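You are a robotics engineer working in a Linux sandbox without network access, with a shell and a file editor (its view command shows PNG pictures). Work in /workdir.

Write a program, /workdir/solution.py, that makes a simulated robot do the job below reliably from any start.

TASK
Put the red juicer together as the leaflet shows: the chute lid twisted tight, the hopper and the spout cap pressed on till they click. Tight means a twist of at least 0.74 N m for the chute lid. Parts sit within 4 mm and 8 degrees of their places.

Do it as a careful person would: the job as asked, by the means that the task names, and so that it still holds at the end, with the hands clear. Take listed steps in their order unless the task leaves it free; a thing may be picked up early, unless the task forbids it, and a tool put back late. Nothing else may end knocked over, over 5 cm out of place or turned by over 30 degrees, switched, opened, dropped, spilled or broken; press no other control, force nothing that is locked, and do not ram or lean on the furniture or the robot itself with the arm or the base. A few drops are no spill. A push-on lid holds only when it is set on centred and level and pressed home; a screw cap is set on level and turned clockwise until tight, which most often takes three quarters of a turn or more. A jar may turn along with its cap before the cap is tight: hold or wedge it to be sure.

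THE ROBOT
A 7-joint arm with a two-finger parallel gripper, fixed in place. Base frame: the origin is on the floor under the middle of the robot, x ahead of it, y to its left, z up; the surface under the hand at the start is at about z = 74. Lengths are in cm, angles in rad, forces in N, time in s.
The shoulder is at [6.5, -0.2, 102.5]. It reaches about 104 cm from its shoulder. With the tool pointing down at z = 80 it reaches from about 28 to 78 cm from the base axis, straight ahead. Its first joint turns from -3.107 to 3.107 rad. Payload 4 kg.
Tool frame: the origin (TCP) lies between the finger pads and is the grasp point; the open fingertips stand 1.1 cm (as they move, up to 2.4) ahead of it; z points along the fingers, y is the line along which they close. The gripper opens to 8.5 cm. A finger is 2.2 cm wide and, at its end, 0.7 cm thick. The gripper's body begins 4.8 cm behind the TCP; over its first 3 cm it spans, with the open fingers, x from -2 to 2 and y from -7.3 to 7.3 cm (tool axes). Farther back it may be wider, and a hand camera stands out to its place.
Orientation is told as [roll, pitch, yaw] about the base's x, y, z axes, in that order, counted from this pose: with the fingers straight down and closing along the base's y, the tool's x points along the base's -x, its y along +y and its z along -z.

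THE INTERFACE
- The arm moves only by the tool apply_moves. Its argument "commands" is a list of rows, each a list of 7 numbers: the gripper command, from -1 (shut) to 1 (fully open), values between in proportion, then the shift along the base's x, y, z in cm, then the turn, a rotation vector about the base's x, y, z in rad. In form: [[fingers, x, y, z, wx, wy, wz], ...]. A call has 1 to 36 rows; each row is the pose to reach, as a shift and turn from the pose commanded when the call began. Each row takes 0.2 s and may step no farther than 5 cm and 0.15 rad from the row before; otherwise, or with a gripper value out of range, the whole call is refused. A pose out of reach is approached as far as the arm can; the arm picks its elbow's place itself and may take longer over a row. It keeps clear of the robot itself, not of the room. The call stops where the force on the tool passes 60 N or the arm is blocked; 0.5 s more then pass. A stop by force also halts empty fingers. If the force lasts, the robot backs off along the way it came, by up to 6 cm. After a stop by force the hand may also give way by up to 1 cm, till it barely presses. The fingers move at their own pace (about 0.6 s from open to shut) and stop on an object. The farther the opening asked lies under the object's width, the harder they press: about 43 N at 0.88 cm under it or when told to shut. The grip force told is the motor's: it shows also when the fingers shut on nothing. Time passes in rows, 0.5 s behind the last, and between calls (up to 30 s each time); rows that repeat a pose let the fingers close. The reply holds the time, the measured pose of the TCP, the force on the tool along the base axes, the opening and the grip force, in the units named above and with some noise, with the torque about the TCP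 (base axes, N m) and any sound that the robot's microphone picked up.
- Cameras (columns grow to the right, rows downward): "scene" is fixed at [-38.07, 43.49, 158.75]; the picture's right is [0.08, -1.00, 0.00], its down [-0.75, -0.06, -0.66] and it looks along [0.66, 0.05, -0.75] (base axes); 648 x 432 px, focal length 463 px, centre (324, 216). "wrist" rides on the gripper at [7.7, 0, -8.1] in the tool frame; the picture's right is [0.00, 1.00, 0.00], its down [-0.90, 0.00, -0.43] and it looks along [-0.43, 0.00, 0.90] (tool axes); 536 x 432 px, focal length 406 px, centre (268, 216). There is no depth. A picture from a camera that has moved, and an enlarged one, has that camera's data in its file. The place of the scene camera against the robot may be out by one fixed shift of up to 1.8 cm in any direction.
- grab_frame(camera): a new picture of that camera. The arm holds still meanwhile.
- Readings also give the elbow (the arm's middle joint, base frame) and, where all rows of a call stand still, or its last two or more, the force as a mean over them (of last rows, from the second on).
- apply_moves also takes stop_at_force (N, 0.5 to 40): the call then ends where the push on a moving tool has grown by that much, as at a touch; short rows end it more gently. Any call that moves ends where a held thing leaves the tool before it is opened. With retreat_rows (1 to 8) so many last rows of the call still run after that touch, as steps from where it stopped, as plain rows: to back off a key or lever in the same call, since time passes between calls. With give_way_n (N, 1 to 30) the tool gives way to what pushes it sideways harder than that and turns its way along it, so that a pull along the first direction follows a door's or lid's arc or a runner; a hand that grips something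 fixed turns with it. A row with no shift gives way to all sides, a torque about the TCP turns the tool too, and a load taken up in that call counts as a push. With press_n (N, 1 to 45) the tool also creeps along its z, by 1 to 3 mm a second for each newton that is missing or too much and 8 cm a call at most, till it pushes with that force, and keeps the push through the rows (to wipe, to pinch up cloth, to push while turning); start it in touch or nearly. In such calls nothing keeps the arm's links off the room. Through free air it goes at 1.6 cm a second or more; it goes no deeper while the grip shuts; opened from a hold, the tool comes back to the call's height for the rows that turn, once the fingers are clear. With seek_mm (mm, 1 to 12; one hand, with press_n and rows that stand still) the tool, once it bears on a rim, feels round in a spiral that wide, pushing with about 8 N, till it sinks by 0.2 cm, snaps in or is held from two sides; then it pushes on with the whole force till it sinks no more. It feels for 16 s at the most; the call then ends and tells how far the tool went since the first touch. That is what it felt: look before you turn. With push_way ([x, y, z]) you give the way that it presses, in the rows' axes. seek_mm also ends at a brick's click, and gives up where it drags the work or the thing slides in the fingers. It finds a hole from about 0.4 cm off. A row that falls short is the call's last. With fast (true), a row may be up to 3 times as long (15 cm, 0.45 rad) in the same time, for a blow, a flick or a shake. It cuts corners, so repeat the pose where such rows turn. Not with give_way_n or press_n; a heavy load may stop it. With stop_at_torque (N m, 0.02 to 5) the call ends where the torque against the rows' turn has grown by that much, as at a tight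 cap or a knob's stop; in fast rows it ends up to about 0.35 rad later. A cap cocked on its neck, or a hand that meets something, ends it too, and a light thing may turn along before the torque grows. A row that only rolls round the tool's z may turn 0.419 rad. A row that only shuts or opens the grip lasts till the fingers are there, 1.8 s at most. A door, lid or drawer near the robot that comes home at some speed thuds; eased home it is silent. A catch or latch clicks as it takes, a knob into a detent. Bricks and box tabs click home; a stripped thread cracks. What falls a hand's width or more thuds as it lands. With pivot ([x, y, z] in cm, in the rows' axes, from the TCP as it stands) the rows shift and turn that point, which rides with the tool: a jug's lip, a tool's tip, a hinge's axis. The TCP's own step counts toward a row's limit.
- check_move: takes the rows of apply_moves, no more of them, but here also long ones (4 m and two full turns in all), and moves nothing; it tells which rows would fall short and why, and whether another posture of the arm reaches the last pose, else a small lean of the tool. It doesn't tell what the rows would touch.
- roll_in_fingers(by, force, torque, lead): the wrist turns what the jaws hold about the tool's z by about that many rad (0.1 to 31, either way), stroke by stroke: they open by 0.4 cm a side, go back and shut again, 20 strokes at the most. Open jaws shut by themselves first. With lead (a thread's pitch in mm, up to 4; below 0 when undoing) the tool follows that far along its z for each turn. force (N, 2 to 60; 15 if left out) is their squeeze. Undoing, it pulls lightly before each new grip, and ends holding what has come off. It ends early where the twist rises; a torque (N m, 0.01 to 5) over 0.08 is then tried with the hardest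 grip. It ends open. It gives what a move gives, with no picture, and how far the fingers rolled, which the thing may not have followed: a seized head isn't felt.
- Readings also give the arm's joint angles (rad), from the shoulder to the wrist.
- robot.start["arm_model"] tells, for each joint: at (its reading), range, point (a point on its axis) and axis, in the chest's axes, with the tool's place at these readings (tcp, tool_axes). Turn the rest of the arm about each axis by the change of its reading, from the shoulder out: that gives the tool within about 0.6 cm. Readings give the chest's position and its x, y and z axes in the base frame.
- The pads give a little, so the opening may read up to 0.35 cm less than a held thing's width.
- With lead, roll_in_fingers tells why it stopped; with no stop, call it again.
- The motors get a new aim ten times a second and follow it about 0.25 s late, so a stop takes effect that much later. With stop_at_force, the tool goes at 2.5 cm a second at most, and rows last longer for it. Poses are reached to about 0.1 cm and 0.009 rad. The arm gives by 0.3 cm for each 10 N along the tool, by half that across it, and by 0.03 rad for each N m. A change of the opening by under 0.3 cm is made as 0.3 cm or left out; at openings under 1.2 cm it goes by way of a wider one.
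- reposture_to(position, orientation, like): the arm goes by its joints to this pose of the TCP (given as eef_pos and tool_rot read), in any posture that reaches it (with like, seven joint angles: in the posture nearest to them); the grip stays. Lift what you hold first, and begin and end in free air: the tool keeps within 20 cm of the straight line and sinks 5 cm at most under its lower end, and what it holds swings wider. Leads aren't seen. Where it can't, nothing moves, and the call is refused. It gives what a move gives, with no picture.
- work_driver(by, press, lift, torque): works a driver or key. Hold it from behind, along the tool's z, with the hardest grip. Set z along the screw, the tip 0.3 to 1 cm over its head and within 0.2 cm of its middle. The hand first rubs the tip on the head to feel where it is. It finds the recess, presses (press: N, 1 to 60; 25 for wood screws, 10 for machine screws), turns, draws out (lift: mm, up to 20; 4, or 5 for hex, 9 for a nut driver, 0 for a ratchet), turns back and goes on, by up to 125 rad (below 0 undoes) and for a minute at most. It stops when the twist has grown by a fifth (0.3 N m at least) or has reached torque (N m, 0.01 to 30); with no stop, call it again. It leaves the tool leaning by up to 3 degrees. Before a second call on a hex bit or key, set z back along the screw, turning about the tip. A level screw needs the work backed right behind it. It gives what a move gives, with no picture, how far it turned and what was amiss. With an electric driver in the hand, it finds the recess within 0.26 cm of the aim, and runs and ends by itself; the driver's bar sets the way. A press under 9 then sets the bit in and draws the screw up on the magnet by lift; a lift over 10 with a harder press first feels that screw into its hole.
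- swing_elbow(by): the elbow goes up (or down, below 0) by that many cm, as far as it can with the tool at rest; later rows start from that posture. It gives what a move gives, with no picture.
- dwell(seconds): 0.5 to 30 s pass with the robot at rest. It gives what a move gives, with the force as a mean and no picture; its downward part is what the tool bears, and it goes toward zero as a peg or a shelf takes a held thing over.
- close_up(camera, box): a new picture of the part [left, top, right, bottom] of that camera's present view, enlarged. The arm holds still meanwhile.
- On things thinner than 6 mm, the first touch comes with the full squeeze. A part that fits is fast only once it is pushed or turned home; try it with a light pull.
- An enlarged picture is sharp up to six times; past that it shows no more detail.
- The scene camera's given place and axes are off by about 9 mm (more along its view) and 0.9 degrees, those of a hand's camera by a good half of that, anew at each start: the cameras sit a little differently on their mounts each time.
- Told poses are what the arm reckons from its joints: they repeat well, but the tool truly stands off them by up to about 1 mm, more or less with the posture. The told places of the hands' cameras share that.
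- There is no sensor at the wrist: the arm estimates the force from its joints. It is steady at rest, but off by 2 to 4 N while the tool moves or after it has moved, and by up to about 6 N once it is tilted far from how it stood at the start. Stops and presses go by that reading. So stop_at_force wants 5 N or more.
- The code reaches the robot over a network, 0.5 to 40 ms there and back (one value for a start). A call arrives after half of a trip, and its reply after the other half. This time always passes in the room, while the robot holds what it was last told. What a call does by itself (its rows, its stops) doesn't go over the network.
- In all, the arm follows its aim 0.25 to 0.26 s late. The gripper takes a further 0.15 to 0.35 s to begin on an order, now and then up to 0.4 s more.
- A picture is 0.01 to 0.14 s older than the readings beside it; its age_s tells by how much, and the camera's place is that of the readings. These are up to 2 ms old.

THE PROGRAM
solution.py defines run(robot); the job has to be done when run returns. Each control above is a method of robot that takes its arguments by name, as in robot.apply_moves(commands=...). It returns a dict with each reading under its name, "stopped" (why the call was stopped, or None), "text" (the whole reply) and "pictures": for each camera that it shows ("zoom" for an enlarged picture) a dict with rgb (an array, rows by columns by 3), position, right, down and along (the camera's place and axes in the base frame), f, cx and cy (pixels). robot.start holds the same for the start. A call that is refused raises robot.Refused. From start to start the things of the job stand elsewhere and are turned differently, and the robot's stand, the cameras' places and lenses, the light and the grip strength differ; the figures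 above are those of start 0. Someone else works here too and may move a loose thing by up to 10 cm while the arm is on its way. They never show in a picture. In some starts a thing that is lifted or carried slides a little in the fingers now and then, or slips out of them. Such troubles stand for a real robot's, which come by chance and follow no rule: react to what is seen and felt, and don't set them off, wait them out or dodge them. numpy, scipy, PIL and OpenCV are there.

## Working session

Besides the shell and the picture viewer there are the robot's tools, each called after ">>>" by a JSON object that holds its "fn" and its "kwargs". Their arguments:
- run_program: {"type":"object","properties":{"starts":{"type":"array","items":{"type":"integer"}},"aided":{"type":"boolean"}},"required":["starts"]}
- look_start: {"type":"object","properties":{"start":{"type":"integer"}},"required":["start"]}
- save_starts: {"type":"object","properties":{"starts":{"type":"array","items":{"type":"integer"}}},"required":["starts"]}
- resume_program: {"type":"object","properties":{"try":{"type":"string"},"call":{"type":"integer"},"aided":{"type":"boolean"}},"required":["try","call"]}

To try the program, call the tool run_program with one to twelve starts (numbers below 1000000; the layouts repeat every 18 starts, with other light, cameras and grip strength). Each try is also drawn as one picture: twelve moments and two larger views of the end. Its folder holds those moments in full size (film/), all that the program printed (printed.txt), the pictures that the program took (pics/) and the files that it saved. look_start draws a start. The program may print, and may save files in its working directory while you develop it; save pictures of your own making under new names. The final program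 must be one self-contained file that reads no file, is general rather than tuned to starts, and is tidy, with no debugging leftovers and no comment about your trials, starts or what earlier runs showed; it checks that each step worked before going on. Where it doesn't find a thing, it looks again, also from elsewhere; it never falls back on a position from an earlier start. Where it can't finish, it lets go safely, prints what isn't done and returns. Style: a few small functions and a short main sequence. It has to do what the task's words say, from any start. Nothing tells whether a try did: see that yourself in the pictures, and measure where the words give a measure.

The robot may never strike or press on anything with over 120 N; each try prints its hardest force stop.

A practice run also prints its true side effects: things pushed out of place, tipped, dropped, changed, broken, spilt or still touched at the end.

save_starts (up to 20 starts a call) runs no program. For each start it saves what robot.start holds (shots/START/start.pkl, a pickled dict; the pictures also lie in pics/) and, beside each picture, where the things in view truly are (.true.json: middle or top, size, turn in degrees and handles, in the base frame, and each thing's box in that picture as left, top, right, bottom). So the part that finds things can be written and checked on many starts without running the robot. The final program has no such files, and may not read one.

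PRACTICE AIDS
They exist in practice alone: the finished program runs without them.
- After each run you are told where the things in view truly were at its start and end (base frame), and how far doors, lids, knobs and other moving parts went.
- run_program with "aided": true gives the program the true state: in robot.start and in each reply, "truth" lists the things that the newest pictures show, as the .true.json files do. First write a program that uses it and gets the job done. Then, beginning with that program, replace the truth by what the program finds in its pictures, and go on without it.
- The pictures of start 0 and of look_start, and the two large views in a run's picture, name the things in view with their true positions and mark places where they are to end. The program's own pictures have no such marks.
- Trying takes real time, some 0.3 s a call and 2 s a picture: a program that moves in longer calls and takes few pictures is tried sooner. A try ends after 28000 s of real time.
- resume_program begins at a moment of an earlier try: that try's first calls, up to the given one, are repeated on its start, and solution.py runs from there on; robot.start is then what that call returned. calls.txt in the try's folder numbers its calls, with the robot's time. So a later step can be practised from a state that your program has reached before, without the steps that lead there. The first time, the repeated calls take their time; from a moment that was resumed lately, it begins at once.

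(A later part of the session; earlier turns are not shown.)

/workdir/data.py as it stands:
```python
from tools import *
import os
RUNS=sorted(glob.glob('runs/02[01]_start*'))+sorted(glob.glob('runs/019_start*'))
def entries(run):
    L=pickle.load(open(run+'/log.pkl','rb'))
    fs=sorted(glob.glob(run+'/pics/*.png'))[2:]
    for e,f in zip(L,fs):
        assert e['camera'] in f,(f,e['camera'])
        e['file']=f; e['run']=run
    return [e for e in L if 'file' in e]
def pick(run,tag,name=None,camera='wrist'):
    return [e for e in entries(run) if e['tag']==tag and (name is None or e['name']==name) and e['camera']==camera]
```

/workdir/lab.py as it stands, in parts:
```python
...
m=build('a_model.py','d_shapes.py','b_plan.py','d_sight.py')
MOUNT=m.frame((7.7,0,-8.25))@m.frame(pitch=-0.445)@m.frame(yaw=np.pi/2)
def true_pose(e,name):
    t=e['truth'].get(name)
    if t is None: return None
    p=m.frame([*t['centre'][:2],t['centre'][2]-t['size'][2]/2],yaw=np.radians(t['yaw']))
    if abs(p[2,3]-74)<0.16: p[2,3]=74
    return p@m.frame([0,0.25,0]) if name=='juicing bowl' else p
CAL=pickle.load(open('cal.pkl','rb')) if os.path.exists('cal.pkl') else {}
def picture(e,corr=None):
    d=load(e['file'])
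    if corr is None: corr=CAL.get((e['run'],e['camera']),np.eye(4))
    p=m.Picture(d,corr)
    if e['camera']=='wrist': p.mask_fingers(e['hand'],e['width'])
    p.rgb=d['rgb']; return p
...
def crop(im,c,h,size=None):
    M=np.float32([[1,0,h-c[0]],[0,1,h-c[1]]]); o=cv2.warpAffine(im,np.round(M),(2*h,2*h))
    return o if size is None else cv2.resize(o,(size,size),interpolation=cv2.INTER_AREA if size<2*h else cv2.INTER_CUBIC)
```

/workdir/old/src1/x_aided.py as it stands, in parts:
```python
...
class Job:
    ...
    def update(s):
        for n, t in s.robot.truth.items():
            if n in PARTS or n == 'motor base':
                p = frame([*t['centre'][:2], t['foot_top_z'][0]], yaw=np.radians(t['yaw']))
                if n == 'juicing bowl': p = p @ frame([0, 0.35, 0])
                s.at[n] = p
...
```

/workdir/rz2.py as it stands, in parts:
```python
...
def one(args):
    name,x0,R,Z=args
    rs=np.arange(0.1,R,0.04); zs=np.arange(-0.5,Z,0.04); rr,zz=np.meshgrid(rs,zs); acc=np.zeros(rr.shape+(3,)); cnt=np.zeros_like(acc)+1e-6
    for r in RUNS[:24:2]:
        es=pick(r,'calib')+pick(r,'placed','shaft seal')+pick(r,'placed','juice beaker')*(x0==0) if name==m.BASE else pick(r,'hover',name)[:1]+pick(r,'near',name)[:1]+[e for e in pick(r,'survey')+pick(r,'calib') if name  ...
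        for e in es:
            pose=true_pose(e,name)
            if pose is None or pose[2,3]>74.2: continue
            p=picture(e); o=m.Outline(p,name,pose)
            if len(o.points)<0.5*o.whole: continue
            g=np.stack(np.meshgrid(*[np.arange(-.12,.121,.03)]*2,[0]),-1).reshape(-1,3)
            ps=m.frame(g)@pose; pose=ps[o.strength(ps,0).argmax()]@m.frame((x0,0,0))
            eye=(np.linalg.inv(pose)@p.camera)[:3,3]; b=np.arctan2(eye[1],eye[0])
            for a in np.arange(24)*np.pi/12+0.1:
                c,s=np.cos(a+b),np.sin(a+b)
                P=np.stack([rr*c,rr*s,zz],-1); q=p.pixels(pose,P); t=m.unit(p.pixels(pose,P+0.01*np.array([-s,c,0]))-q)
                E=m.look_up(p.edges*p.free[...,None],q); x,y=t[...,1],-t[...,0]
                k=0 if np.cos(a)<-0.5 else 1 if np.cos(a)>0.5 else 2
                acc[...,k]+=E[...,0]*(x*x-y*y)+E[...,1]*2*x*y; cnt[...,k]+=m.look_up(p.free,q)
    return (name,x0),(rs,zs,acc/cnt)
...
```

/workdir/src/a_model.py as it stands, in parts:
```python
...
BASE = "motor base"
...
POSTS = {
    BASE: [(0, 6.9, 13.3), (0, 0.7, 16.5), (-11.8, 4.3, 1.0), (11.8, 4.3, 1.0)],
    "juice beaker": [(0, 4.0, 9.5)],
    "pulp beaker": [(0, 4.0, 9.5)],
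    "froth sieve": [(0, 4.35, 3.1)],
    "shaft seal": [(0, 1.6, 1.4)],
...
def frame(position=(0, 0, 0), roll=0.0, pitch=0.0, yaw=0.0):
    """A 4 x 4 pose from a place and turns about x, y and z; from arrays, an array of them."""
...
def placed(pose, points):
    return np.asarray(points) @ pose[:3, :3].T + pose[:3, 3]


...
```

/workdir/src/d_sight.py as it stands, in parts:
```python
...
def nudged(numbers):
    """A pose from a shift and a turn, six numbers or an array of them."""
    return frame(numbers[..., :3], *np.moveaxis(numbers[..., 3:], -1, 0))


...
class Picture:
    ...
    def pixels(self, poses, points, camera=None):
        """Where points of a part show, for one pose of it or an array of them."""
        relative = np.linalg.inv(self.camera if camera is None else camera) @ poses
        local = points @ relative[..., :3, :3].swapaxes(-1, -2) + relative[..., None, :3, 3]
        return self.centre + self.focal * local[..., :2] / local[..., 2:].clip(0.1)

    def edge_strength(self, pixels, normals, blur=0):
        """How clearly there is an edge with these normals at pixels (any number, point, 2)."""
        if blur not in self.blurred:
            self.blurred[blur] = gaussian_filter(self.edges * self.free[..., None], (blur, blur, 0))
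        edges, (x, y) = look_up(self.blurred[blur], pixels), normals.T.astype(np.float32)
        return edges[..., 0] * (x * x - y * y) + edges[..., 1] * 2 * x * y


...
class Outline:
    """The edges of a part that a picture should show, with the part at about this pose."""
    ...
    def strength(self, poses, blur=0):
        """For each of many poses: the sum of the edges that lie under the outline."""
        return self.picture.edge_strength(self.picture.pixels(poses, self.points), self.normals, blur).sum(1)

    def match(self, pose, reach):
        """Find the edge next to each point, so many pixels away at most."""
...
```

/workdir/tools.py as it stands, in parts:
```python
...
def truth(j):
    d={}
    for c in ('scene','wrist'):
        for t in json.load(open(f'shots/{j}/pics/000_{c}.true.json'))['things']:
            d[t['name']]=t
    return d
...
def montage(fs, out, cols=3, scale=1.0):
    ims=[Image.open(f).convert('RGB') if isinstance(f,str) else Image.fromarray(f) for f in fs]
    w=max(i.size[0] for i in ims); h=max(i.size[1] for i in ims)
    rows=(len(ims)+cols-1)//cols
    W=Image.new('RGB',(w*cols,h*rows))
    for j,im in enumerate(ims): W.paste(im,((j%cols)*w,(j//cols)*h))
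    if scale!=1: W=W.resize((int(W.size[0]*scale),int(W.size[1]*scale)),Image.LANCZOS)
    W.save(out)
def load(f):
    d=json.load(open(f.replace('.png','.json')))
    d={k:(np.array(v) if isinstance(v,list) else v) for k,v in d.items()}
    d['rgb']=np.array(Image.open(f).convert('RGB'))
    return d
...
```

View /workdir/pics/m0.png

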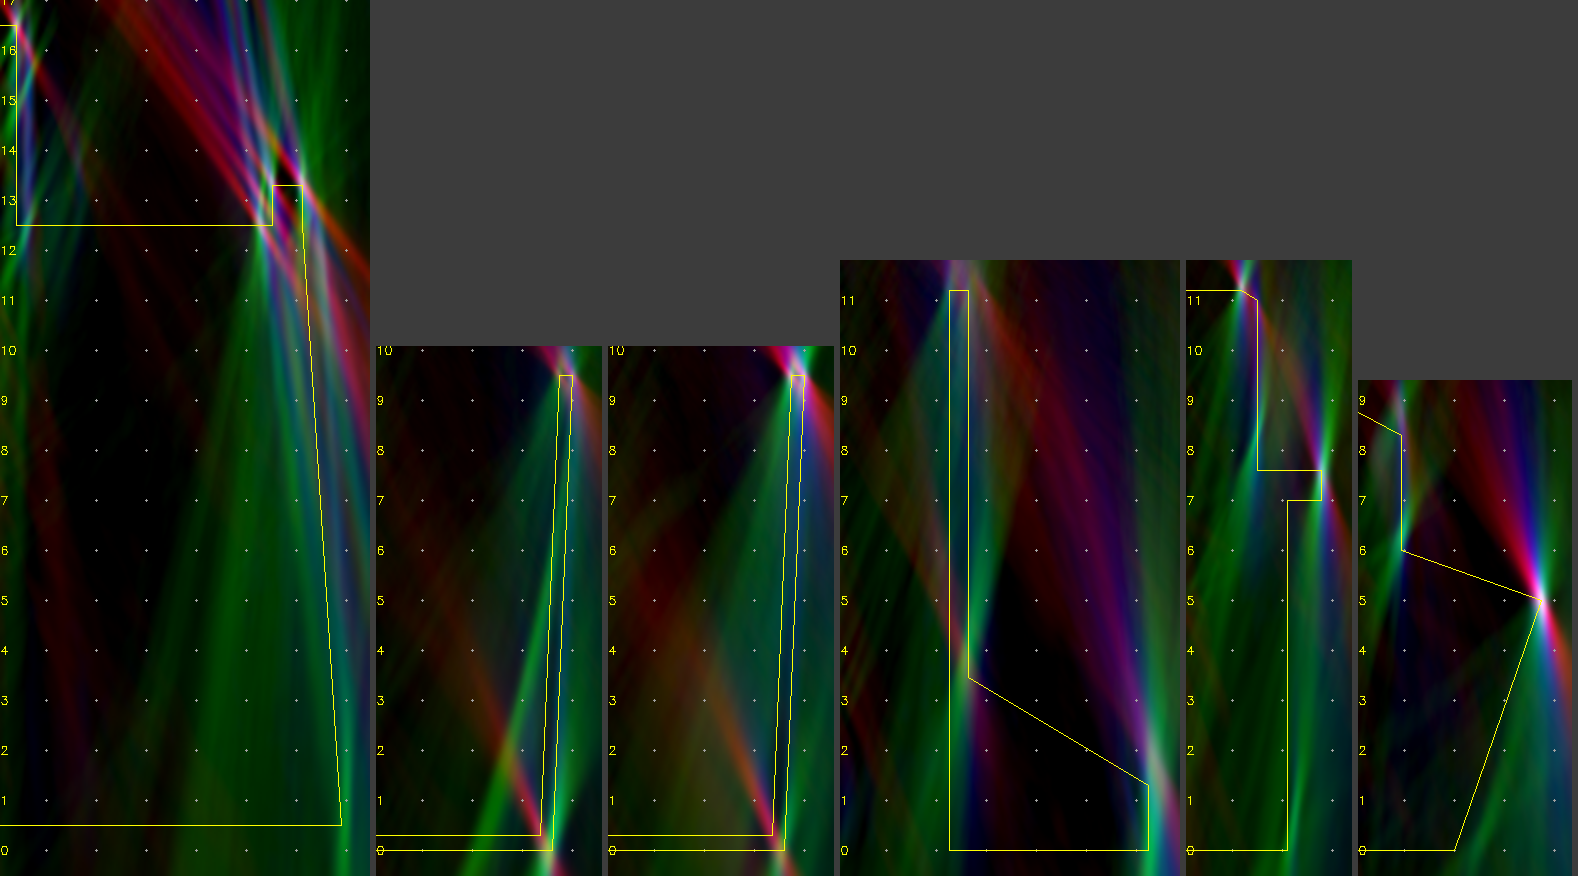

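View /workdir/pics/m1.png

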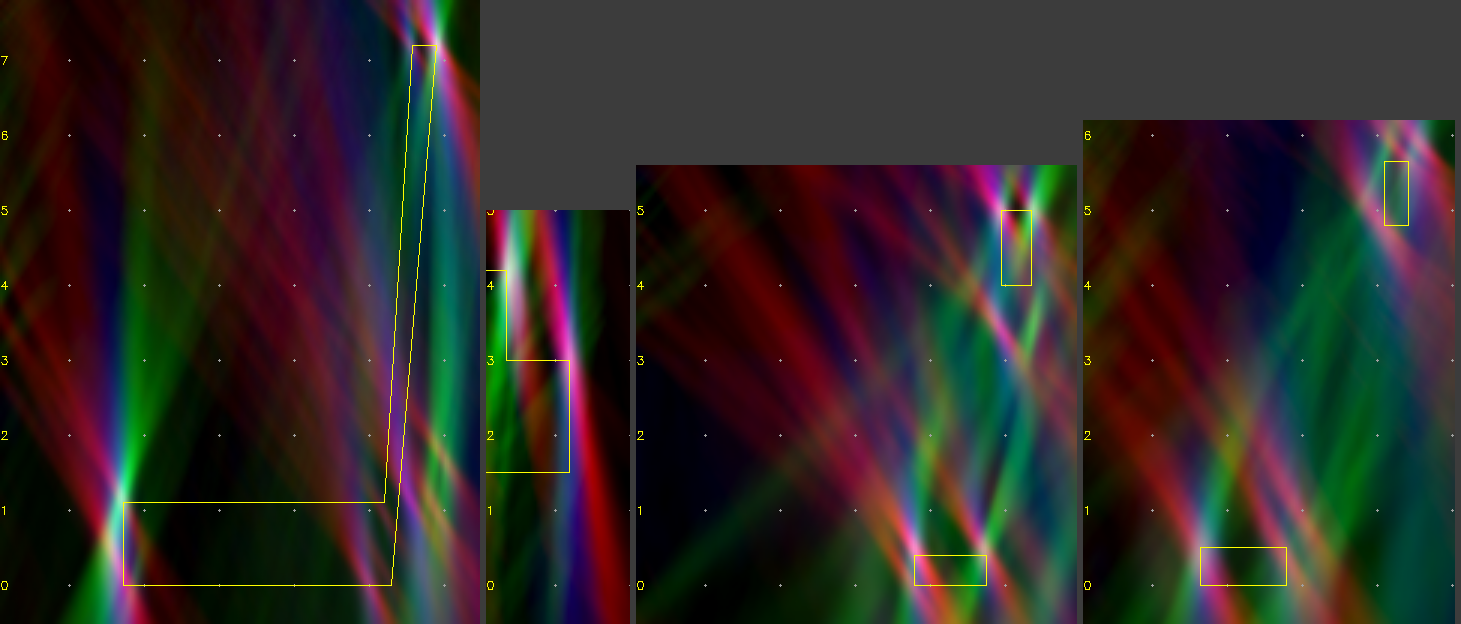

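View /workdir/pics/m2.png

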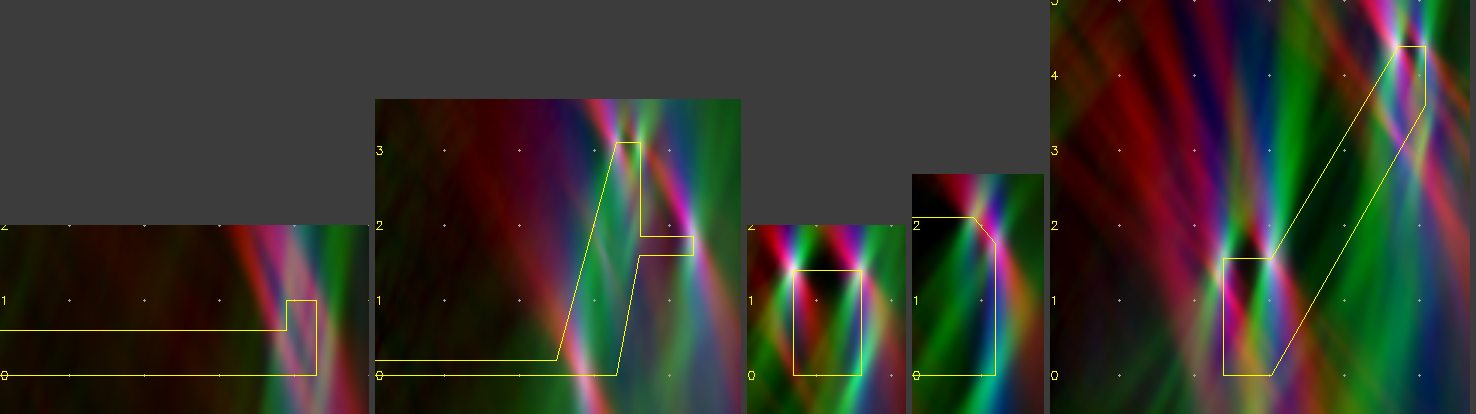

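```bash
cd /workdir && cat > ov4.py <<'E'
from lab import *
def oblique(name,runs,n=3):
    c=[]
    for r in runs:
        for e in entries(r):
            if e['camera']!='wrist' or name not in e['truth']: continue
            pose=true_pose(e,name)
            if pose[2,3]>74.2 or e['truth'][name]['tilt']>2: continue
            cam=e['hand']@MOUNT; mid=pose[:3,3]+[0,0,m.POSTS[name][0][2]/2]; l=m.placed(np.linalg.inv(cam),mid); u=405.8*l[:2]/l[2]; rad=405.8*(m.POSTS[name][0][1]+1)/l[2]
            if abs(u[0])>268-rad or u[1]<-216+rad or u[1]>(216 if abs(u[0])<40 and e['width']>7 else 70)-rad*0.7: continue
            d=cam[:3,3]-mid; ang=np.arccos(d[2]/np.linalg.norm(d)); c.append((ang-0.012*np.linalg.norm(d),e))
    c.sort(key=lambda t:-t[0]); return [e for _,e in c[:n]]
if __name__=='__main__':
    ims=[]
    for name in sys.argv[1:]:
        for e in oblique(name,RUNS[:24],2):
            p=picture(e); pose=true_pose(e,name); k=4
            c=p.pixels(pose,np.array([[0,0,m.POSTS[name][0][2]/2]]))[0]*k; h=int(m.Outline(p,name,pose).scale*k*max(m.POSTS[name][0][1]*1.45,m.POSTS[name][0][2]*0.75))
            ims.append(crop(cv2.resize(p.rgb,None,fx=k,fy=k,interpolation=cv2.INTER_CUBIC),c,h,440))
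            im=ims[-1].copy(); o=m.Outline(p,name,pose)
            for q in (p.pixels(pose,o.points)*k-c+h)*440/(2*h)-0.5: cv2.circle(im,(int(q[0]*16),int(q[1]*16)),12,(255,0,255),-1,cv2.LINE_AA,4)
            ims.append(im)
    montage(ims,'pics/m0.png',4)
E
python ov4.py "wiper cage" "cone strainer" "juicing bowl"
```

```text
(no output)
```

View /workdir/pics/m0.png

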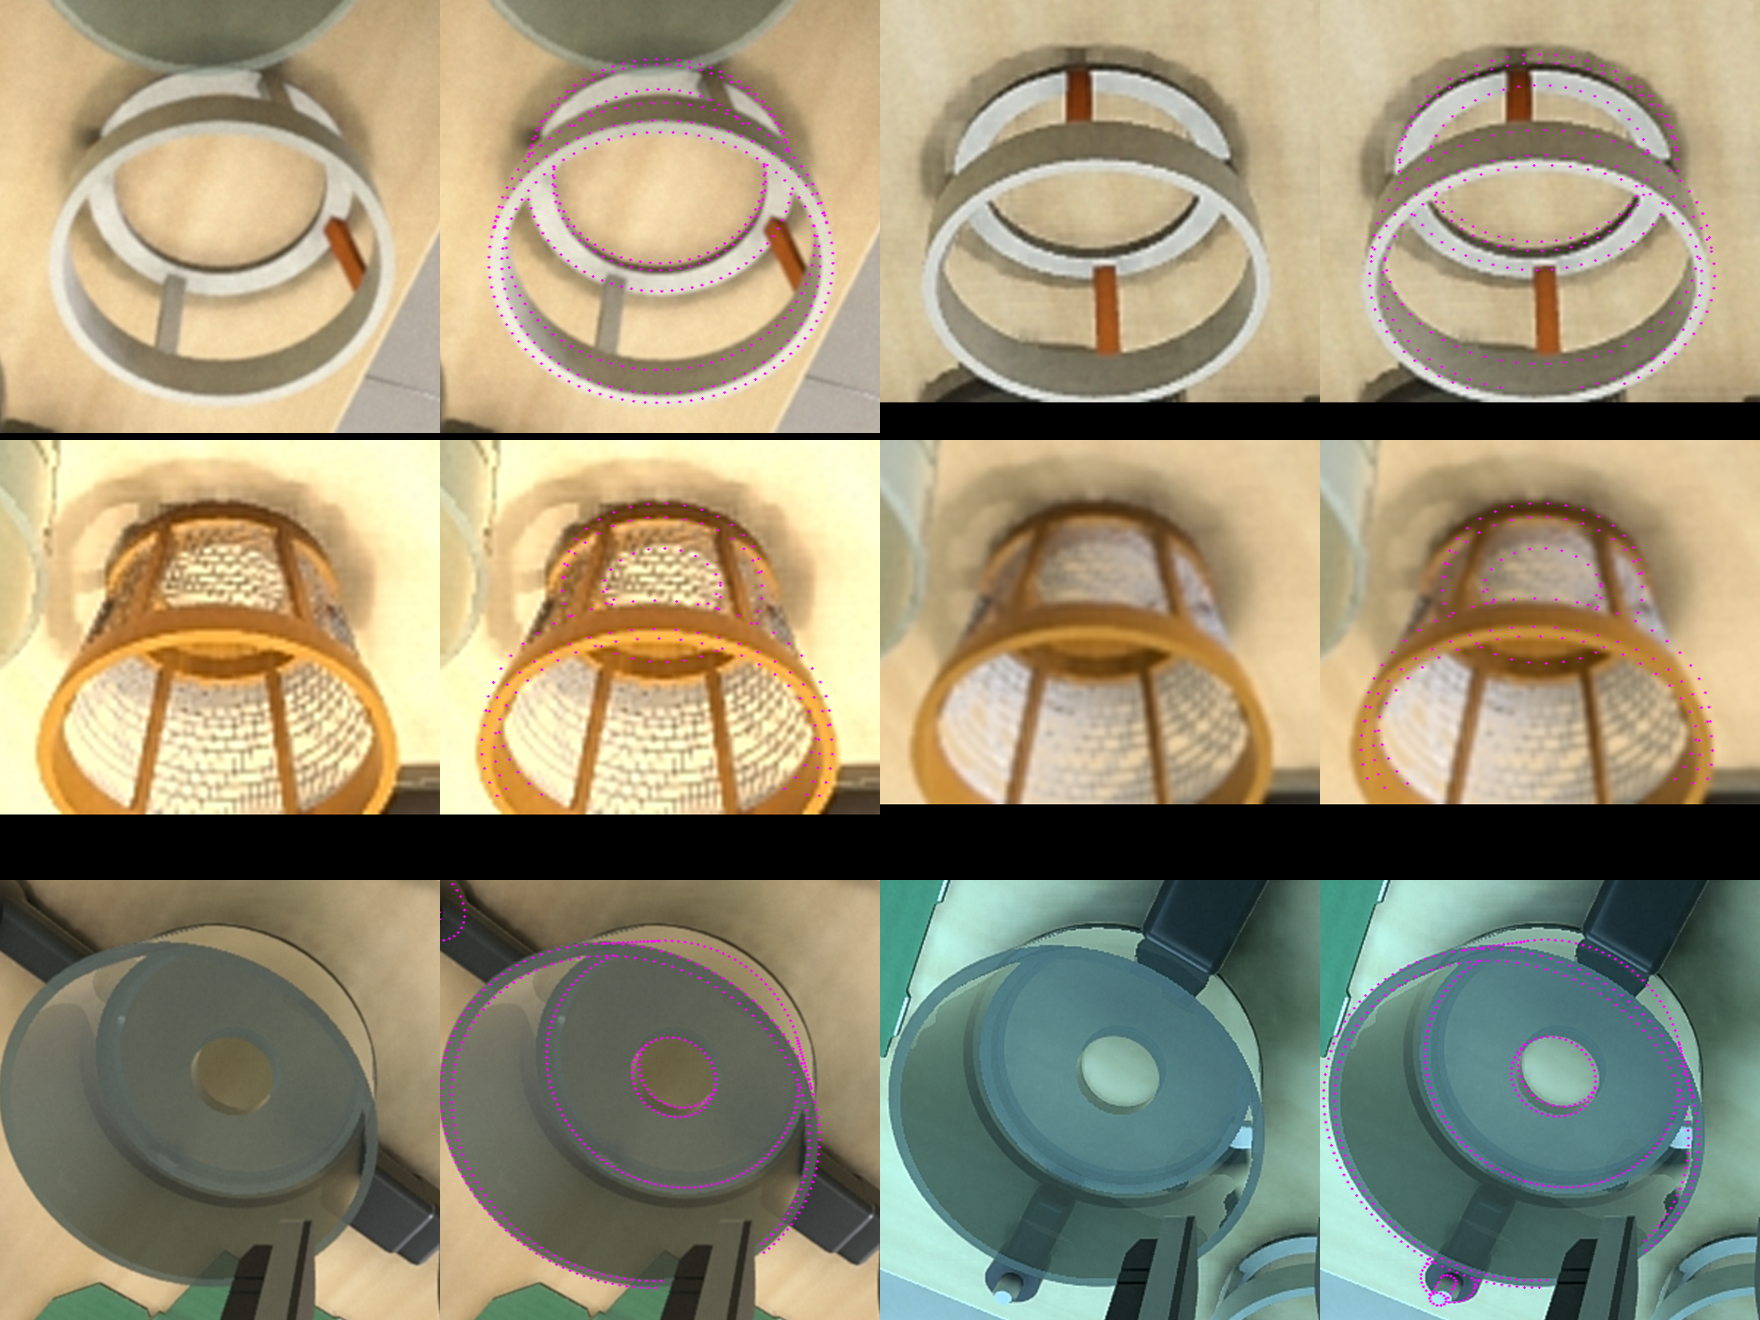

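```bash
cd /workdir && python ov4.py "motor base" "chute lid" "food pusher" "screw auger"; python -c "
from PIL import Image
i=Image.open('pics/m0.png'); i.resize((1500,1500),Image.LANCZOS).save('pics/m0.png')"
```

```text
(no output)
```

View /workdir/pics/m0.png

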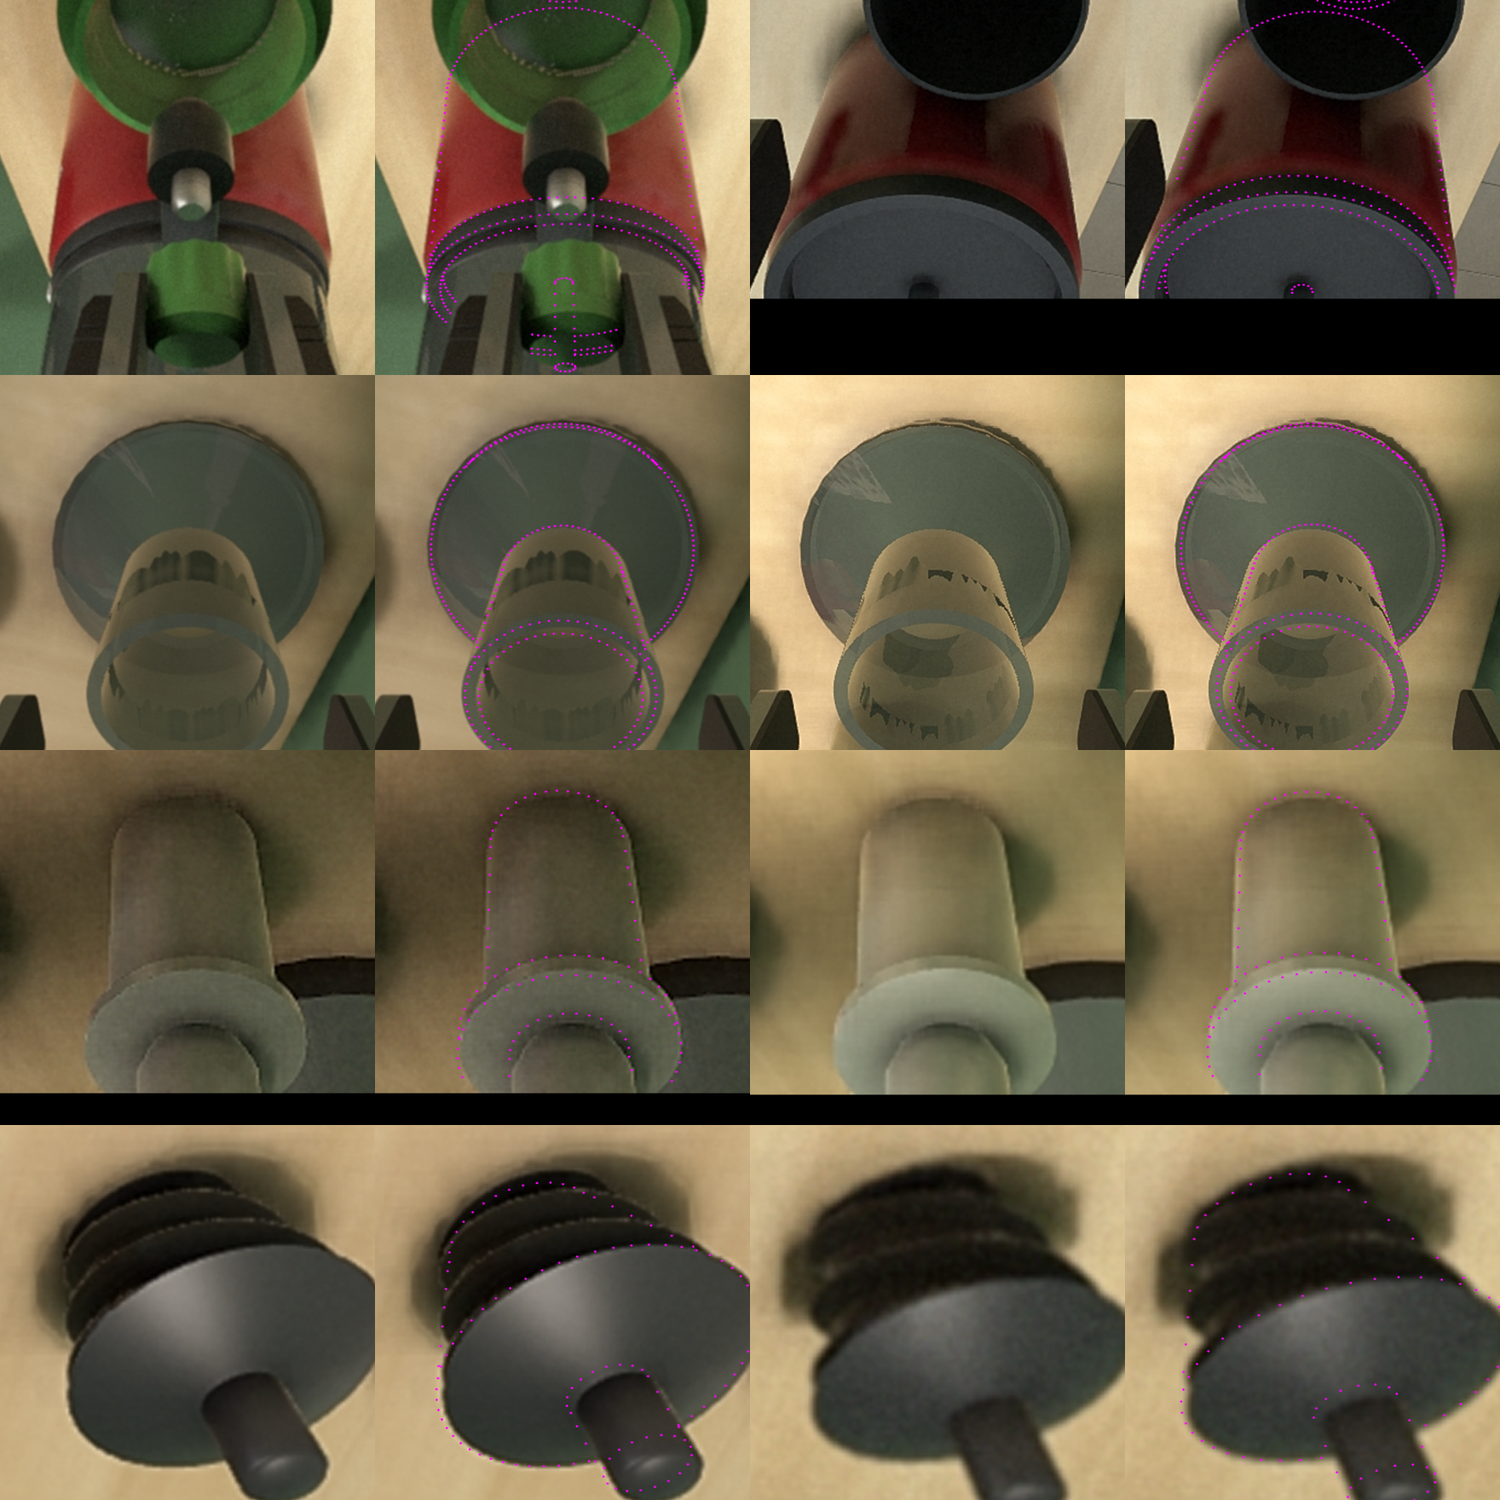

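```bash
cd /workdir && cat > src/d_shapes.py <<'E'


# The parts are turned on a lathe: for each body its place along the part's x, and its section as (radius, height).
SHAPES = {
    BASE: [(0, [(6.9, 0.2), (6.75, 6.0), (6.3, 12.3), (6.12, 13.3), (5.52, 13.3), (5.3, 12.5), (0.6, 12.5), (0.6, 16.2), (0.42, 16.5), (0, 16.5), (0, 0.2)]),
           (-11.8, [(4.4, 0), (4.3, 1.0), (3.9, 1.0), (3.8, 0.6), (0, 0.6), (0, 0)]),
           (11.8, [(4.4, 0), (4.3, 1.0), (3.9, 1.0), (3.8, 0.6), (0, 0.6), (0, 0)])],
    "juice beaker": [(0, [(3.6, 0), (4.0, 9.5), (3.75, 9.5), (3.37, 0.3), (0, 0.3), (0, 0)])],
    "pulp beaker": [(0, [(3.6, 0), (4.0, 9.5), (3.75, 9.5), (3.37, 0.3), (0, 0.3), (0, 0)])],
    "froth sieve": [(0, [(3.62, 1.85), (3.62, 3.1), (3.3, 3.1), (2.75, 0.25), (0, 0.25), (0, 0), (3.0, 0), (3.5, 1.6), (4.33, 1.6), (4.33, 1.85)])],
    "shaft seal": [(0, [(1.6, 0), (1.6, 1.4), (0.7, 1.4), (0.7, 0)])],
    "juicing bowl": [(0, [(5.3, 0), (5.9, 0.9), (5.9, 7.2), (5.58, 7.2), (5.58, 1.1), (1.73, 1.1), (1.73, 0)]),
                     (-10.4, [(1.2, 1.0), (1.2, 3.0), (0.5, 3.0), (0.5, 4.0), (0.35, 4.2), (0, 4.2), (0, 1.0)])],
    "spout cap": [(0, [(1.2, 0), (1.2, 1.75), (0.9, 2.1), (0, 2.1), (0, 0)])],
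    "wiper cage": [(0, [(5.35, 3.5), (5.35, 5.0), (4.95, 5.0), (4.95, 3.5)]), (0, [(4.75, 0), (4.75, 0.45), (3.8, 0.45), (3.8, 0)])],
    "cone strainer": [(0, [(4.2, 4.6), (4.42, 5.65), (4.1, 5.65), (3.88, 4.6)]), (0, [(3.0, 0), (3.1, 1.2), (2.75, 1.2), (2.6, 0.45), (1.65, 0.45), (1.65, 0)])],
    "screw auger": [(0, [(2.2, 0), (3.75, 5.0), (0.95, 6.1), (0.95, 8.5), (0, 8.8), (0, 0)])],
    "chute lid": [(0, [(6.3, 0), (6.3, 1.5), (2.6, 3.45), (2.65, 11.2), (2.27, 11.2), (2.27, 3.0), (5.9, 0)])],
    "feed hopper": [(0, [(3.03, 0), (3.2, 1.1), (5.08, 3.1), (5.08, 4.38), (4.72, 4.38), (4.72, 3.3), (3.03, 1.55), (2.4, 1.55), (2.4, 1.1), (2.7, 0)])],
    "food pusher": [(0, [(2.1, 0), (2.1, 7.0), (2.8, 7.0), (2.8, 7.6), (1.45, 8.0), (1.5, 11.0), (1.2, 11.2), (0, 11.2), (0, 0)])],
}
E
cat > geo.py <<'E'
from lab import *
from multiprocessing import Pool
import scipy.sparse as sp, scipy.sparse.linalg as sl
cv2.setNumThreads(1)
if os.path.exists('geo.pkl'):
    S,X=pickle.load(open('geo.pkl','rb')); m.SHAPES.update(S)
else:
    from scipy.spatial.transform import Rotation as Ro
    X={r:np.r_[CAL[r,'wrist'][:3,3],Ro.from_matrix(CAL[r,'wrist'][:3,:3]).as_euler('xyz'),0,0] for r in RUNS}
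RR=RUNS[:24]
V={}
for n,bs in m.SHAPES.items():
    for b,(x,sec) in enumerate(bs):
        for i in range(len(sec)): V[n,b,i]=len(V)
NG=2*len(V)
def param(name,pts):
    # recover (vertex a, vertex b, t, angle, x) of outline points
    out=np.zeros((len(pts),5)); best=np.full(len(pts),9.)
    for b,(x,sec) in enumerate(m.SHAPES[name]):
        r=np.hypot(pts[:,0]-x,pts[:,1]); a=np.arctan2(pts[:,1],pts[:,0]-x); q=np.c_[r,pts[:,2]]
        for i in range(len(sec)):
            j=(i+1)%len(sec); A,B=np.array(sec[i]),np.array(sec[j]); t=((q-A)@(B-A)/((B-A)@(B-A))).clip(0,1); d=np.linalg.norm(A+t[:,None]*(B-A)-q,axis=1)
            k=d<best; best[k]=d[k]; out[k]=np.c_[0*t+V[name,b,i],0*t+V[name,b,j],t,a,0*t+x][k]
    return out
def one(r):
    x=X[r]; rows=[]; stat={}
    es=pick(r,'calib')+pick(r,'survey')+pick(r,'hover')+pick(r,'near')+pick(r,'placed','juice beaker')
    H=np.zeros((NG+8,NG+8)); g=np.zeros(NG+8); res=[]; offs=[]; sup=np.zeros((len(V),4))
    for e in es:
        p=picture(e,m.nudged(x[:6])); f0=p.focal
        def pix(poses,points,camera=None,y=x):
            rel=np.linalg.inv(p.told@m.nudged(y[:6]))@poses; l=points@rel[...,:3,:3].swapaxes(-1,-2)+rel[...,None,:3,3]; u=l[...,:2]/l[...,2:].clip(.1)
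            return p.centre+f0*(1+y[6])*u*(1+y[7]*(u*u).sum(-1,keepdims=True).clip(0,1))
        p.pixels=pix
        for n in m.SHAPES:
            pose=true_pose(e,n)
            if pose is None or pose[2,3]!=74 or e['truth'][n]['tilt']>1: continue
            if n==m.BASE and e['tag'] not in('calib','survey'): continue
            if e['tag'] not in('calib','survey') and n!=e['name']: continue
            o=m.Outline(p,n,pose,apart=7)
            if len(o.points)<0.5*o.whole: continue
            gr=np.stack(np.meshgrid(*[np.arange(-.24,.241,.04)]*2,[0]),-1).reshape(-1,3)
            ps=m.frame(gr)@pose; k=o.strength(ps,0).argmax(); pose1=ps[k]; o.match(pose1,2)
            q=param(n,o.points); w=o.weights; d=((pix(pose1,o.points)-o.found)*o.normals).sum(1)
            base=pix(pose1,o.points); der=lambda z,h:((z-base)*o.normals).sum(1)/h
            J=np.zeros((len(d),NG+8+3)); ii=np.arange(len(d))
            dr=der(pix(pose1,o.points+1e-3*np.c_[np.cos(q[:,3]),np.sin(q[:,3]),0*d]),1e-3); dz=der(pix(pose1,o.points+[0,0,1e-3]),1e-3)
            for v,s in((q[:,0].astype(int),1-q[:,2]),(q[:,1].astype(int),q[:,2])):
                np.add.at(J,(ii,2*v),s*dr); np.add.at(J,(ii,2*v+1),s*dz)
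            for k2 in range(8): J[:,NG+k2]=der(pix(pose1,o.points,y=x+1e-5*np.eye(8)[k2]),1e-5)
            for k2 in range(3): J[:,NG+8+k2]=der(pix(m.frame(1e-3*np.eye(3)[k2])@pose1,o.points),1e-3)
            W=w**2/(1+(d/0.6)**2)*0.1
            h=J.T@(J*W[:,None]); b=J.T@(W*d); pr=1/np.array([.06,.06,.05])**2
            h[-3:,-3:]+=np.diag(pr); b[-3:]+=pr*gr[k]
            Ki=np.linalg.inv(h[-3:,-3:]); H+=h[:-3,:-3]-h[:-3,-3:]@Ki@h[-3:,:-3]; g+=b[:-3]-h[:-3,-3:]@Ki@b[-3:]
            res+=list(abs(d[w>0.3])); offs.append(gr[k]-Ki@b[-3:])
            ring=(q[:,2]<1e-3)|(q[:,2]>1-1e-3); v=np.where(q[:,2]>1-1e-3,q[:,1],q[:,0]).astype(int); s0=p.edge_strength(base[None],o.normals)[0]
            np.add.at(sup,(v,np.where(ring,0,2)),1); np.add.at(sup,(v,np.where(ring,1,3)),s0)
    return H,g,np.median(res),np.std(offs,0),sup
FREE=float(sys.argv[2])
for it in range(int(sys.argv[1])):
    with Pool(2) as P: R=P.map(one,RR,1)
    N=NG+8*len(RR); H=np.zeros((N,N)); g=np.zeros(N)
    for k,(h,b,*_) in enumerate(R):
        i=np.r_[np.arange(NG),NG+8*k+np.arange(8)]; H[np.ix_(i,i)]+=h; g[i]+=b
        pr=1/np.array([1,1,1,.02,.02,.02,FREE,FREE])**2; H[i[-8:],i[-8:]]+=pr; g[i[-8:]]+=pr*X[RR[k]]
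    H[np.arange(NG),np.arange(NG)]+=2000
    d=-np.linalg.solve(H,g); sup=sum(r[4] for r in R)
    for k,r in enumerate(RR): X[r]=X[r]+d[NG+8*k:][:8]
    S={n:[(x,[(round(r+1.5*d[2*V[n,b,i]],3) if r>0 else 0,round(z+1.5*d[2*V[n,b,i]+1],3)) for i,(r,z) in enumerate(sec)]) for b,(x,sec) in enumerate(bs)] for n,bs in m.SHAPES.items()}
    m.SHAPES.update(S); pickle.dump((S,X),open('geo.pkl','wb'))
    print('res',np.mean([r[2] for r in R]).round(3),'offs',np.mean([r[3] for r in R],0).round(3),'step',abs(d[:NG]).max().round(3),flush=True)
print('f',np.round([X[r][6] for r in RR],3)); print('k',np.round([X[r][7] for r in RR],3))
for n,bs in S.items():
    for b,(x,sec) in enumerate(bs): print(n,x,' '.join('(%.2f,%.2f)%s'%(r,z,('r%.2f'%(sup[V[n,b,i],1]/sup[V[n,b,i],0]) if sup[V[n,b,i],0]>50 else '')+('s%.2f'%(sup[V[n,b,i],3]/sup[V[n,b,i],2]) if sup[V[n,b,i],2]>50 else '')) for i,(r,z) in enumerate(sec)))
pickle.dump({**CAL,**{(r,'wrist'):m.nudged(X[r][:6]) for r in RR}},open('cal.pkl','wb'))
E
export OMP_NUM_THREADS=1 OPENBLAS_NUM_THREADS=1; rm -f geo.pkl; time timeout 575 python geo.py 5 0.05
```

```text
res 0.504 offs [0.038 0.04  0.013] step 0.048
res 0.46 offs [0.032 0.031 0.011] step 0.041
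res 0.441 offs [0.031 0.03  0.011] step 0.037
res 0.417 offs [0.031 0.03  0.011] step 0.046
res 0.398 offs [0.031 0.03  0.011] step 0.026
f [ 0.     0.     0.    -0.     0.     0.    -0.003 -0.     0.003 -0.
 -0.002 -0.002 -0.001  0.002  0.001 -0.    -0.001 -0.001 -0.    -0.003
  0.002 -0.002  0.002  0.002]
k [ 0.001  0.002  0.001 -0.002  0.003  0.002  0.003  0.001 -0.002  0.
  0.002  0.003 -0.001 -0.001  0.     0.001 -0.002 -0.002  0.003  0.001
 -0.002  0.004 -0.004  0.002]
motor base 0 (6.96,0.21)r0.57s0.50 (6.82,6.01)r0.27s0.41 (6.27,12.42)r0.42s0.75 (6.11,13.34)r0.78 (5.50,13.37)r0.76 (5.29,12.54)r0.73 (0.63,12.50)r0.64s0.47 (0.55,16.22)r0.38 (0.42,16.49)r0.80 (0.00,16.50) (0.00,0.20)
motor base -11.8 (4.41,0.03)r0.61 (4.30,0.89)r0.59 (3.94,1.19)r0.60 (3.84,0.50)r0.75 (0.00,0.60) (0.00,-0.00)
motor base 11.8 (4.38,0.02)r0.68 (4.30,0.86)r0.74 (4.12,1.15)r0.64 (3.83,0.50)r0.41 (0.00,0.60) (0.00,0.00)
juice beaker 0 (3.58,0.12)r0.81s0.66 (4.01,9.48)r0.59 (3.75,9.49)r0.43 (3.36,0.36)r0.64 (0.00,0.30) (0.00,0.00)
pulp beaker 0 (3.58,0.14)r0.54s0.56 (3.98,9.51)r0.83 (3.74,9.50)r0.78 (3.37,0.37)r0.61 (0.00,0.30) (0.00,0.00)
froth sieve 0 (3.49,1.94)r0.57s0.77 (3.60,3.13)r0.71 (3.29,3.13)r0.71 (2.85,0.07)r0.72 (0.00,0.25) (0.00,-0.00) (2.94,-0.00)r0.40 (3.50,1.60) (4.29,1.65)r0.69 (4.29,1.93)r0.78
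shaft seal 0 (1.58,0.07)r0.82s0.69 (1.58,1.38)r0.81 (0.69,1.40)r0.96 (0.75,0.03)r0.37
juicing bowl 0 (5.30,-0.00) (5.87,0.88)r0.53s0.67 (5.91,7.17)r0.82 (5.56,7.17)r0.43 (5.54,1.14)r0.58 (1.70,1.11)r0.73 (1.71,0.10)r0.76
juicing bowl -10.4 (1.15,1.00)r0.27s0.60 (1.20,2.99)r0.70 (0.49,3.00)r0.31s0.46 (0.41,4.01)r0.66 (0.38,4.17)r0.76 (0.00,4.20) (0.00,1.00)
spout cap 0 (1.15,0.08)r0.59s0.68 (1.19,1.82)r0.68 (0.90,2.15)r0.60 (0.00,2.10) (0.00,0.00)
wiper cage 0 (5.35,3.46)r0.66s0.58 (5.35,5.02)r0.73 (4.94,5.01)r0.70 (4.94,3.44)r0.77
wiper cage 0 (4.61,0.13)r0.68 (4.71,0.52)r0.75 (3.79,0.52)r0.91 (3.83,-0.01)r0.67
cone strainer 0 (4.23,4.65)r0.50s0.67 (4.51,5.61)r0.46 (4.19,5.83)r0.65 (3.98,4.85)r0.71
cone strainer 0 (2.94,0.04)r0.40s0.20 (3.00,1.15)r0.25 (2.85,1.06)r0.51 (2.68,0.48)r0.66 (1.72,0.43)r0.65 (1.74,0.03)r0.74
screw auger 0 (2.26,-0.03)r0.55s0.49 (3.74,5.00)r1.01 (0.96,6.21)r0.59s0.53 (0.95,8.52)r0.36 (0.00,8.80) (0.00,-0.00)
chute lid 0 (6.37,0.05)r0.78s0.69 (6.41,1.43)r0.83 (2.70,3.54)r0.55s0.49 (2.80,11.21)r0.64 (2.40,11.22)r0.66 (2.37,3.01)r0.04 (5.90,0.00)
feed hopper 0 (3.05,-0.01)r0.50 (3.20,1.10) (5.01,3.07)r0.62s0.76 (5.04,4.41)r0.76 (4.68,4.41)r0.91 (4.70,3.22)r0.69 (3.01,1.60)r0.81 (2.36,1.50)r0.59 (2.39,1.21)r0.81 (2.80,0.06)r0.33
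food pusher 0 (2.18,0.02)r0.47s0.24 (2.11,7.00) (2.77,7.05)r0.63 (2.80,7.46)r0.75 (1.48,8.09)r0.64s0.64 (1.49,10.87)r0.37 (1.20,11.23)r0.68 (0.00,11.20) (0.00,0.00)
real	3m11.812s
user	6m1.703s
sys	0m11.345s
```

```bash
cd /workdir && python -c "
from tools import *
for n,t in truth(0).items(): print(n,t['size'],t.get('yaw'))
"; sed -i 's/+=2000/+=300/; s/1.5\*d\[/1.7*d[/g' geo.py; export OMP_NUM_THREADS=1 OPENBLAS_NUM_THREADS=1;  time timeout 575 python geo.py 8 0.00001 | grep -v '^[fk ] '
```

```text
motor base [32.2, 14.0, 16.5] -45.0
juice beaker [8.0, 7.8, 9.5] 15.0
pulp beaker [8.0, 7.8, 9.5] 143.0
froth sieve [8.4, 8.4, 3.1] 1.0
shaft seal [3.2, 3.0, 1.4] 144.0
juicing bowl [23.2, 12.1, 7.2] 46.0
wiper cage [10.7, 10.7, 5.0] -40.0
cone strainer [8.9, 8.9, 5.6] -54.0
screw auger [7.5, 7.5, 8.8] 134.0
food pusher [5.6, 5.6, 11.2] -17.0
spout cap [2.4, 2.4, 2.1] -153.0
chute lid [12.5, 12.5, 11.2] -125.0
feed hopper [9.9, 9.9, 4.4] 48.0
res 0.391 offs [0.031 0.03  0.011] step 0.107
res 0.378 offs [0.031 0.03  0.011] step 0.096
res 0.379 offs [0.031 0.03  0.011] step 0.094
res 0.358 offs [0.031 0.03  0.011] step 0.072
res 0.354 offs [0.031 0.03  0.011] step 0.079
res 0.354 offs [0.031 0.03  0.011] step 0.102
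res 0.34 offs [0.031 0.03  0.011] step 0.067
res 0.327 offs [0.031 0.03  0.011] step 0.063
motor base 0 (6.98,0.41)r0.58s0.50 (6.84,6.01)r0.26s0.46 (6.12,13.42)r0.78 (6.12,13.42)r0.78 (5.50,13.44)r0.77 (5.30,12.61)r0.73 (0.64,12.63)r0.57s0.37 (0.43,16.58)r0.80 (0.42,16.58)r0.80 (0.00,16.50) (0.00,0.20)
motor base -11.8 (4.43,0.19)r0.61 (4.32,0.93)r0.60 (3.92,1.40)r0.62 (3.86,0.51)r0.81 (0.00,0.60) (0.00,-0.00)
motor base 11.8 (4.39,0.15)r0.68 (4.33,0.87)r0.74 (4.31,0.91)r0.73 (3.91,0.34)r0.42 (0.00,0.60) (0.00,-0.00)
juice beaker 0 (3.61,0.35)r0.82s0.69 (4.01,9.57)r0.59 (3.75,9.58)r0.43 (3.35,0.46)r0.64 (0.00,0.30) (0.00,-0.00)
pulp beaker 0 (3.60,0.39)r0.55s0.56 (3.99,9.59)r0.83 (3.74,9.58)r0.78 (3.36,0.49)r0.61 (0.00,0.30) (0.00,0.00)
froth sieve 0 (3.49,1.97)r0.56s0.73 (3.60,3.20)r0.70 (3.29,3.19)r0.71 (2.86,0.10)r0.72 (0.00,0.25) (0.00,0.00) (2.86,0.10)r0.72 (3.50,1.60) (4.30,1.99)r0.79 (4.30,1.99)r0.79
shaft seal 0 (1.59,0.16)r0.81s0.70 (1.59,1.45)r0.80 (0.69,1.47)r0.96 (0.77,0.06)r0.35
juicing bowl 0 (5.30,-0.00) (5.87,1.46)r0.62s0.66 (5.91,7.26)r0.82 (5.55,7.26)r0.43 (5.54,1.24)r0.58 (1.70,1.20)r0.73 (1.67,0.30)r0.78
juicing bowl -10.4 (1.09,1.00)r0.25s0.56 (1.20,3.07)r0.69 (0.48,3.05)r0.32s0.33 (0.38,4.19)r0.77 (0.38,4.19)r0.77 (0.00,4.20) (0.00,1.00)
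spout cap 0 (1.15,0.15)r0.59s0.69 (1.19,1.88)r0.68 (0.90,2.22)r0.60 (0.00,2.10) (0.00,0.00)
wiper cage 0 (5.36,3.52)r0.66s0.58 (5.36,5.10)r0.73 (4.94,5.09)r0.70 (4.94,3.51)r0.76
wiper cage 0 (4.71,0.59)r0.75 (4.71,0.59)r0.75 (3.79,0.59)r0.91 (3.95,-0.11)r0.67
cone strainer 0 (4.21,4.71)r0.53s0.56 (4.56,5.73)r0.53 (4.20,5.90)r0.64 (3.98,4.93)r0.73
cone strainer 0 (2.93,0.07)r0.41s0.46 (2.90,1.02)r0.55 (2.90,1.02)r0.55 (2.70,0.50)r0.57 (1.72,0.49)r0.66 (1.74,0.09)r0.73
screw auger 0 (2.33,0.01)r0.74s0.53 (3.74,5.08)r1.01 (0.98,6.44)r0.63s0.53 (0.94,8.65)r0.36 (0.00,8.80) (0.00,-0.00)
chute lid 0 (6.38,0.34)r0.82s0.71 (6.44,1.40)r0.84 (2.79,4.34)r0.81s0.60 (2.80,11.28)r0.64 (2.40,11.28)r0.67 (2.53,3.23)r0.32 (5.90,0.00)
feed hopper 0 (3.06,-0.08)r0.45 (3.21,1.10) (4.99,3.08)r0.61s0.76 (5.04,4.49)r0.76 (4.68,4.49)r0.91 (4.71,3.29)r0.68 (3.01,1.69)r0.82 (2.33,1.42)r0.72 (2.34,1.41)r0.72 (2.93,0.10)r0.52
food pusher 0 (2.23,0.36)r0.51s0.44 (2.27,7.00) (2.80,7.51)r0.76 (2.80,7.51)r0.76 (1.51,8.35)r0.69s0.67 (1.50,10.91)r0.39 (1.20,11.31)r0.68 (0.00,11.20) (0.00,0.00)/workdir/geo.py:22: RuntimeWarning: invalid value encountered in divide
  j=(i+1)%len(sec); A,B=np.array(sec[i]),np.array(sec[j]); t=((q-A)@(B-A)/((B-A)@(B-A))).clip(0,1); d=np.linalg.norm(A+t[:,None]*(B-A)-q,axis=1)
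/workdir/geo.py:22: RuntimeWarning: invalid value encountered in divide
  j=(i+1)%len(sec); A,B=np.array(sec[i]),np.array(sec[j]); t=((q-A)@(B-A)/((B-A)@(B-A))).clip(0,1); d=np.linalg.norm(A+t[:,None]*(B-A)-q,axis=1)

real	5m44.236s
user	10m41.462s
sys	0m17.013s
```

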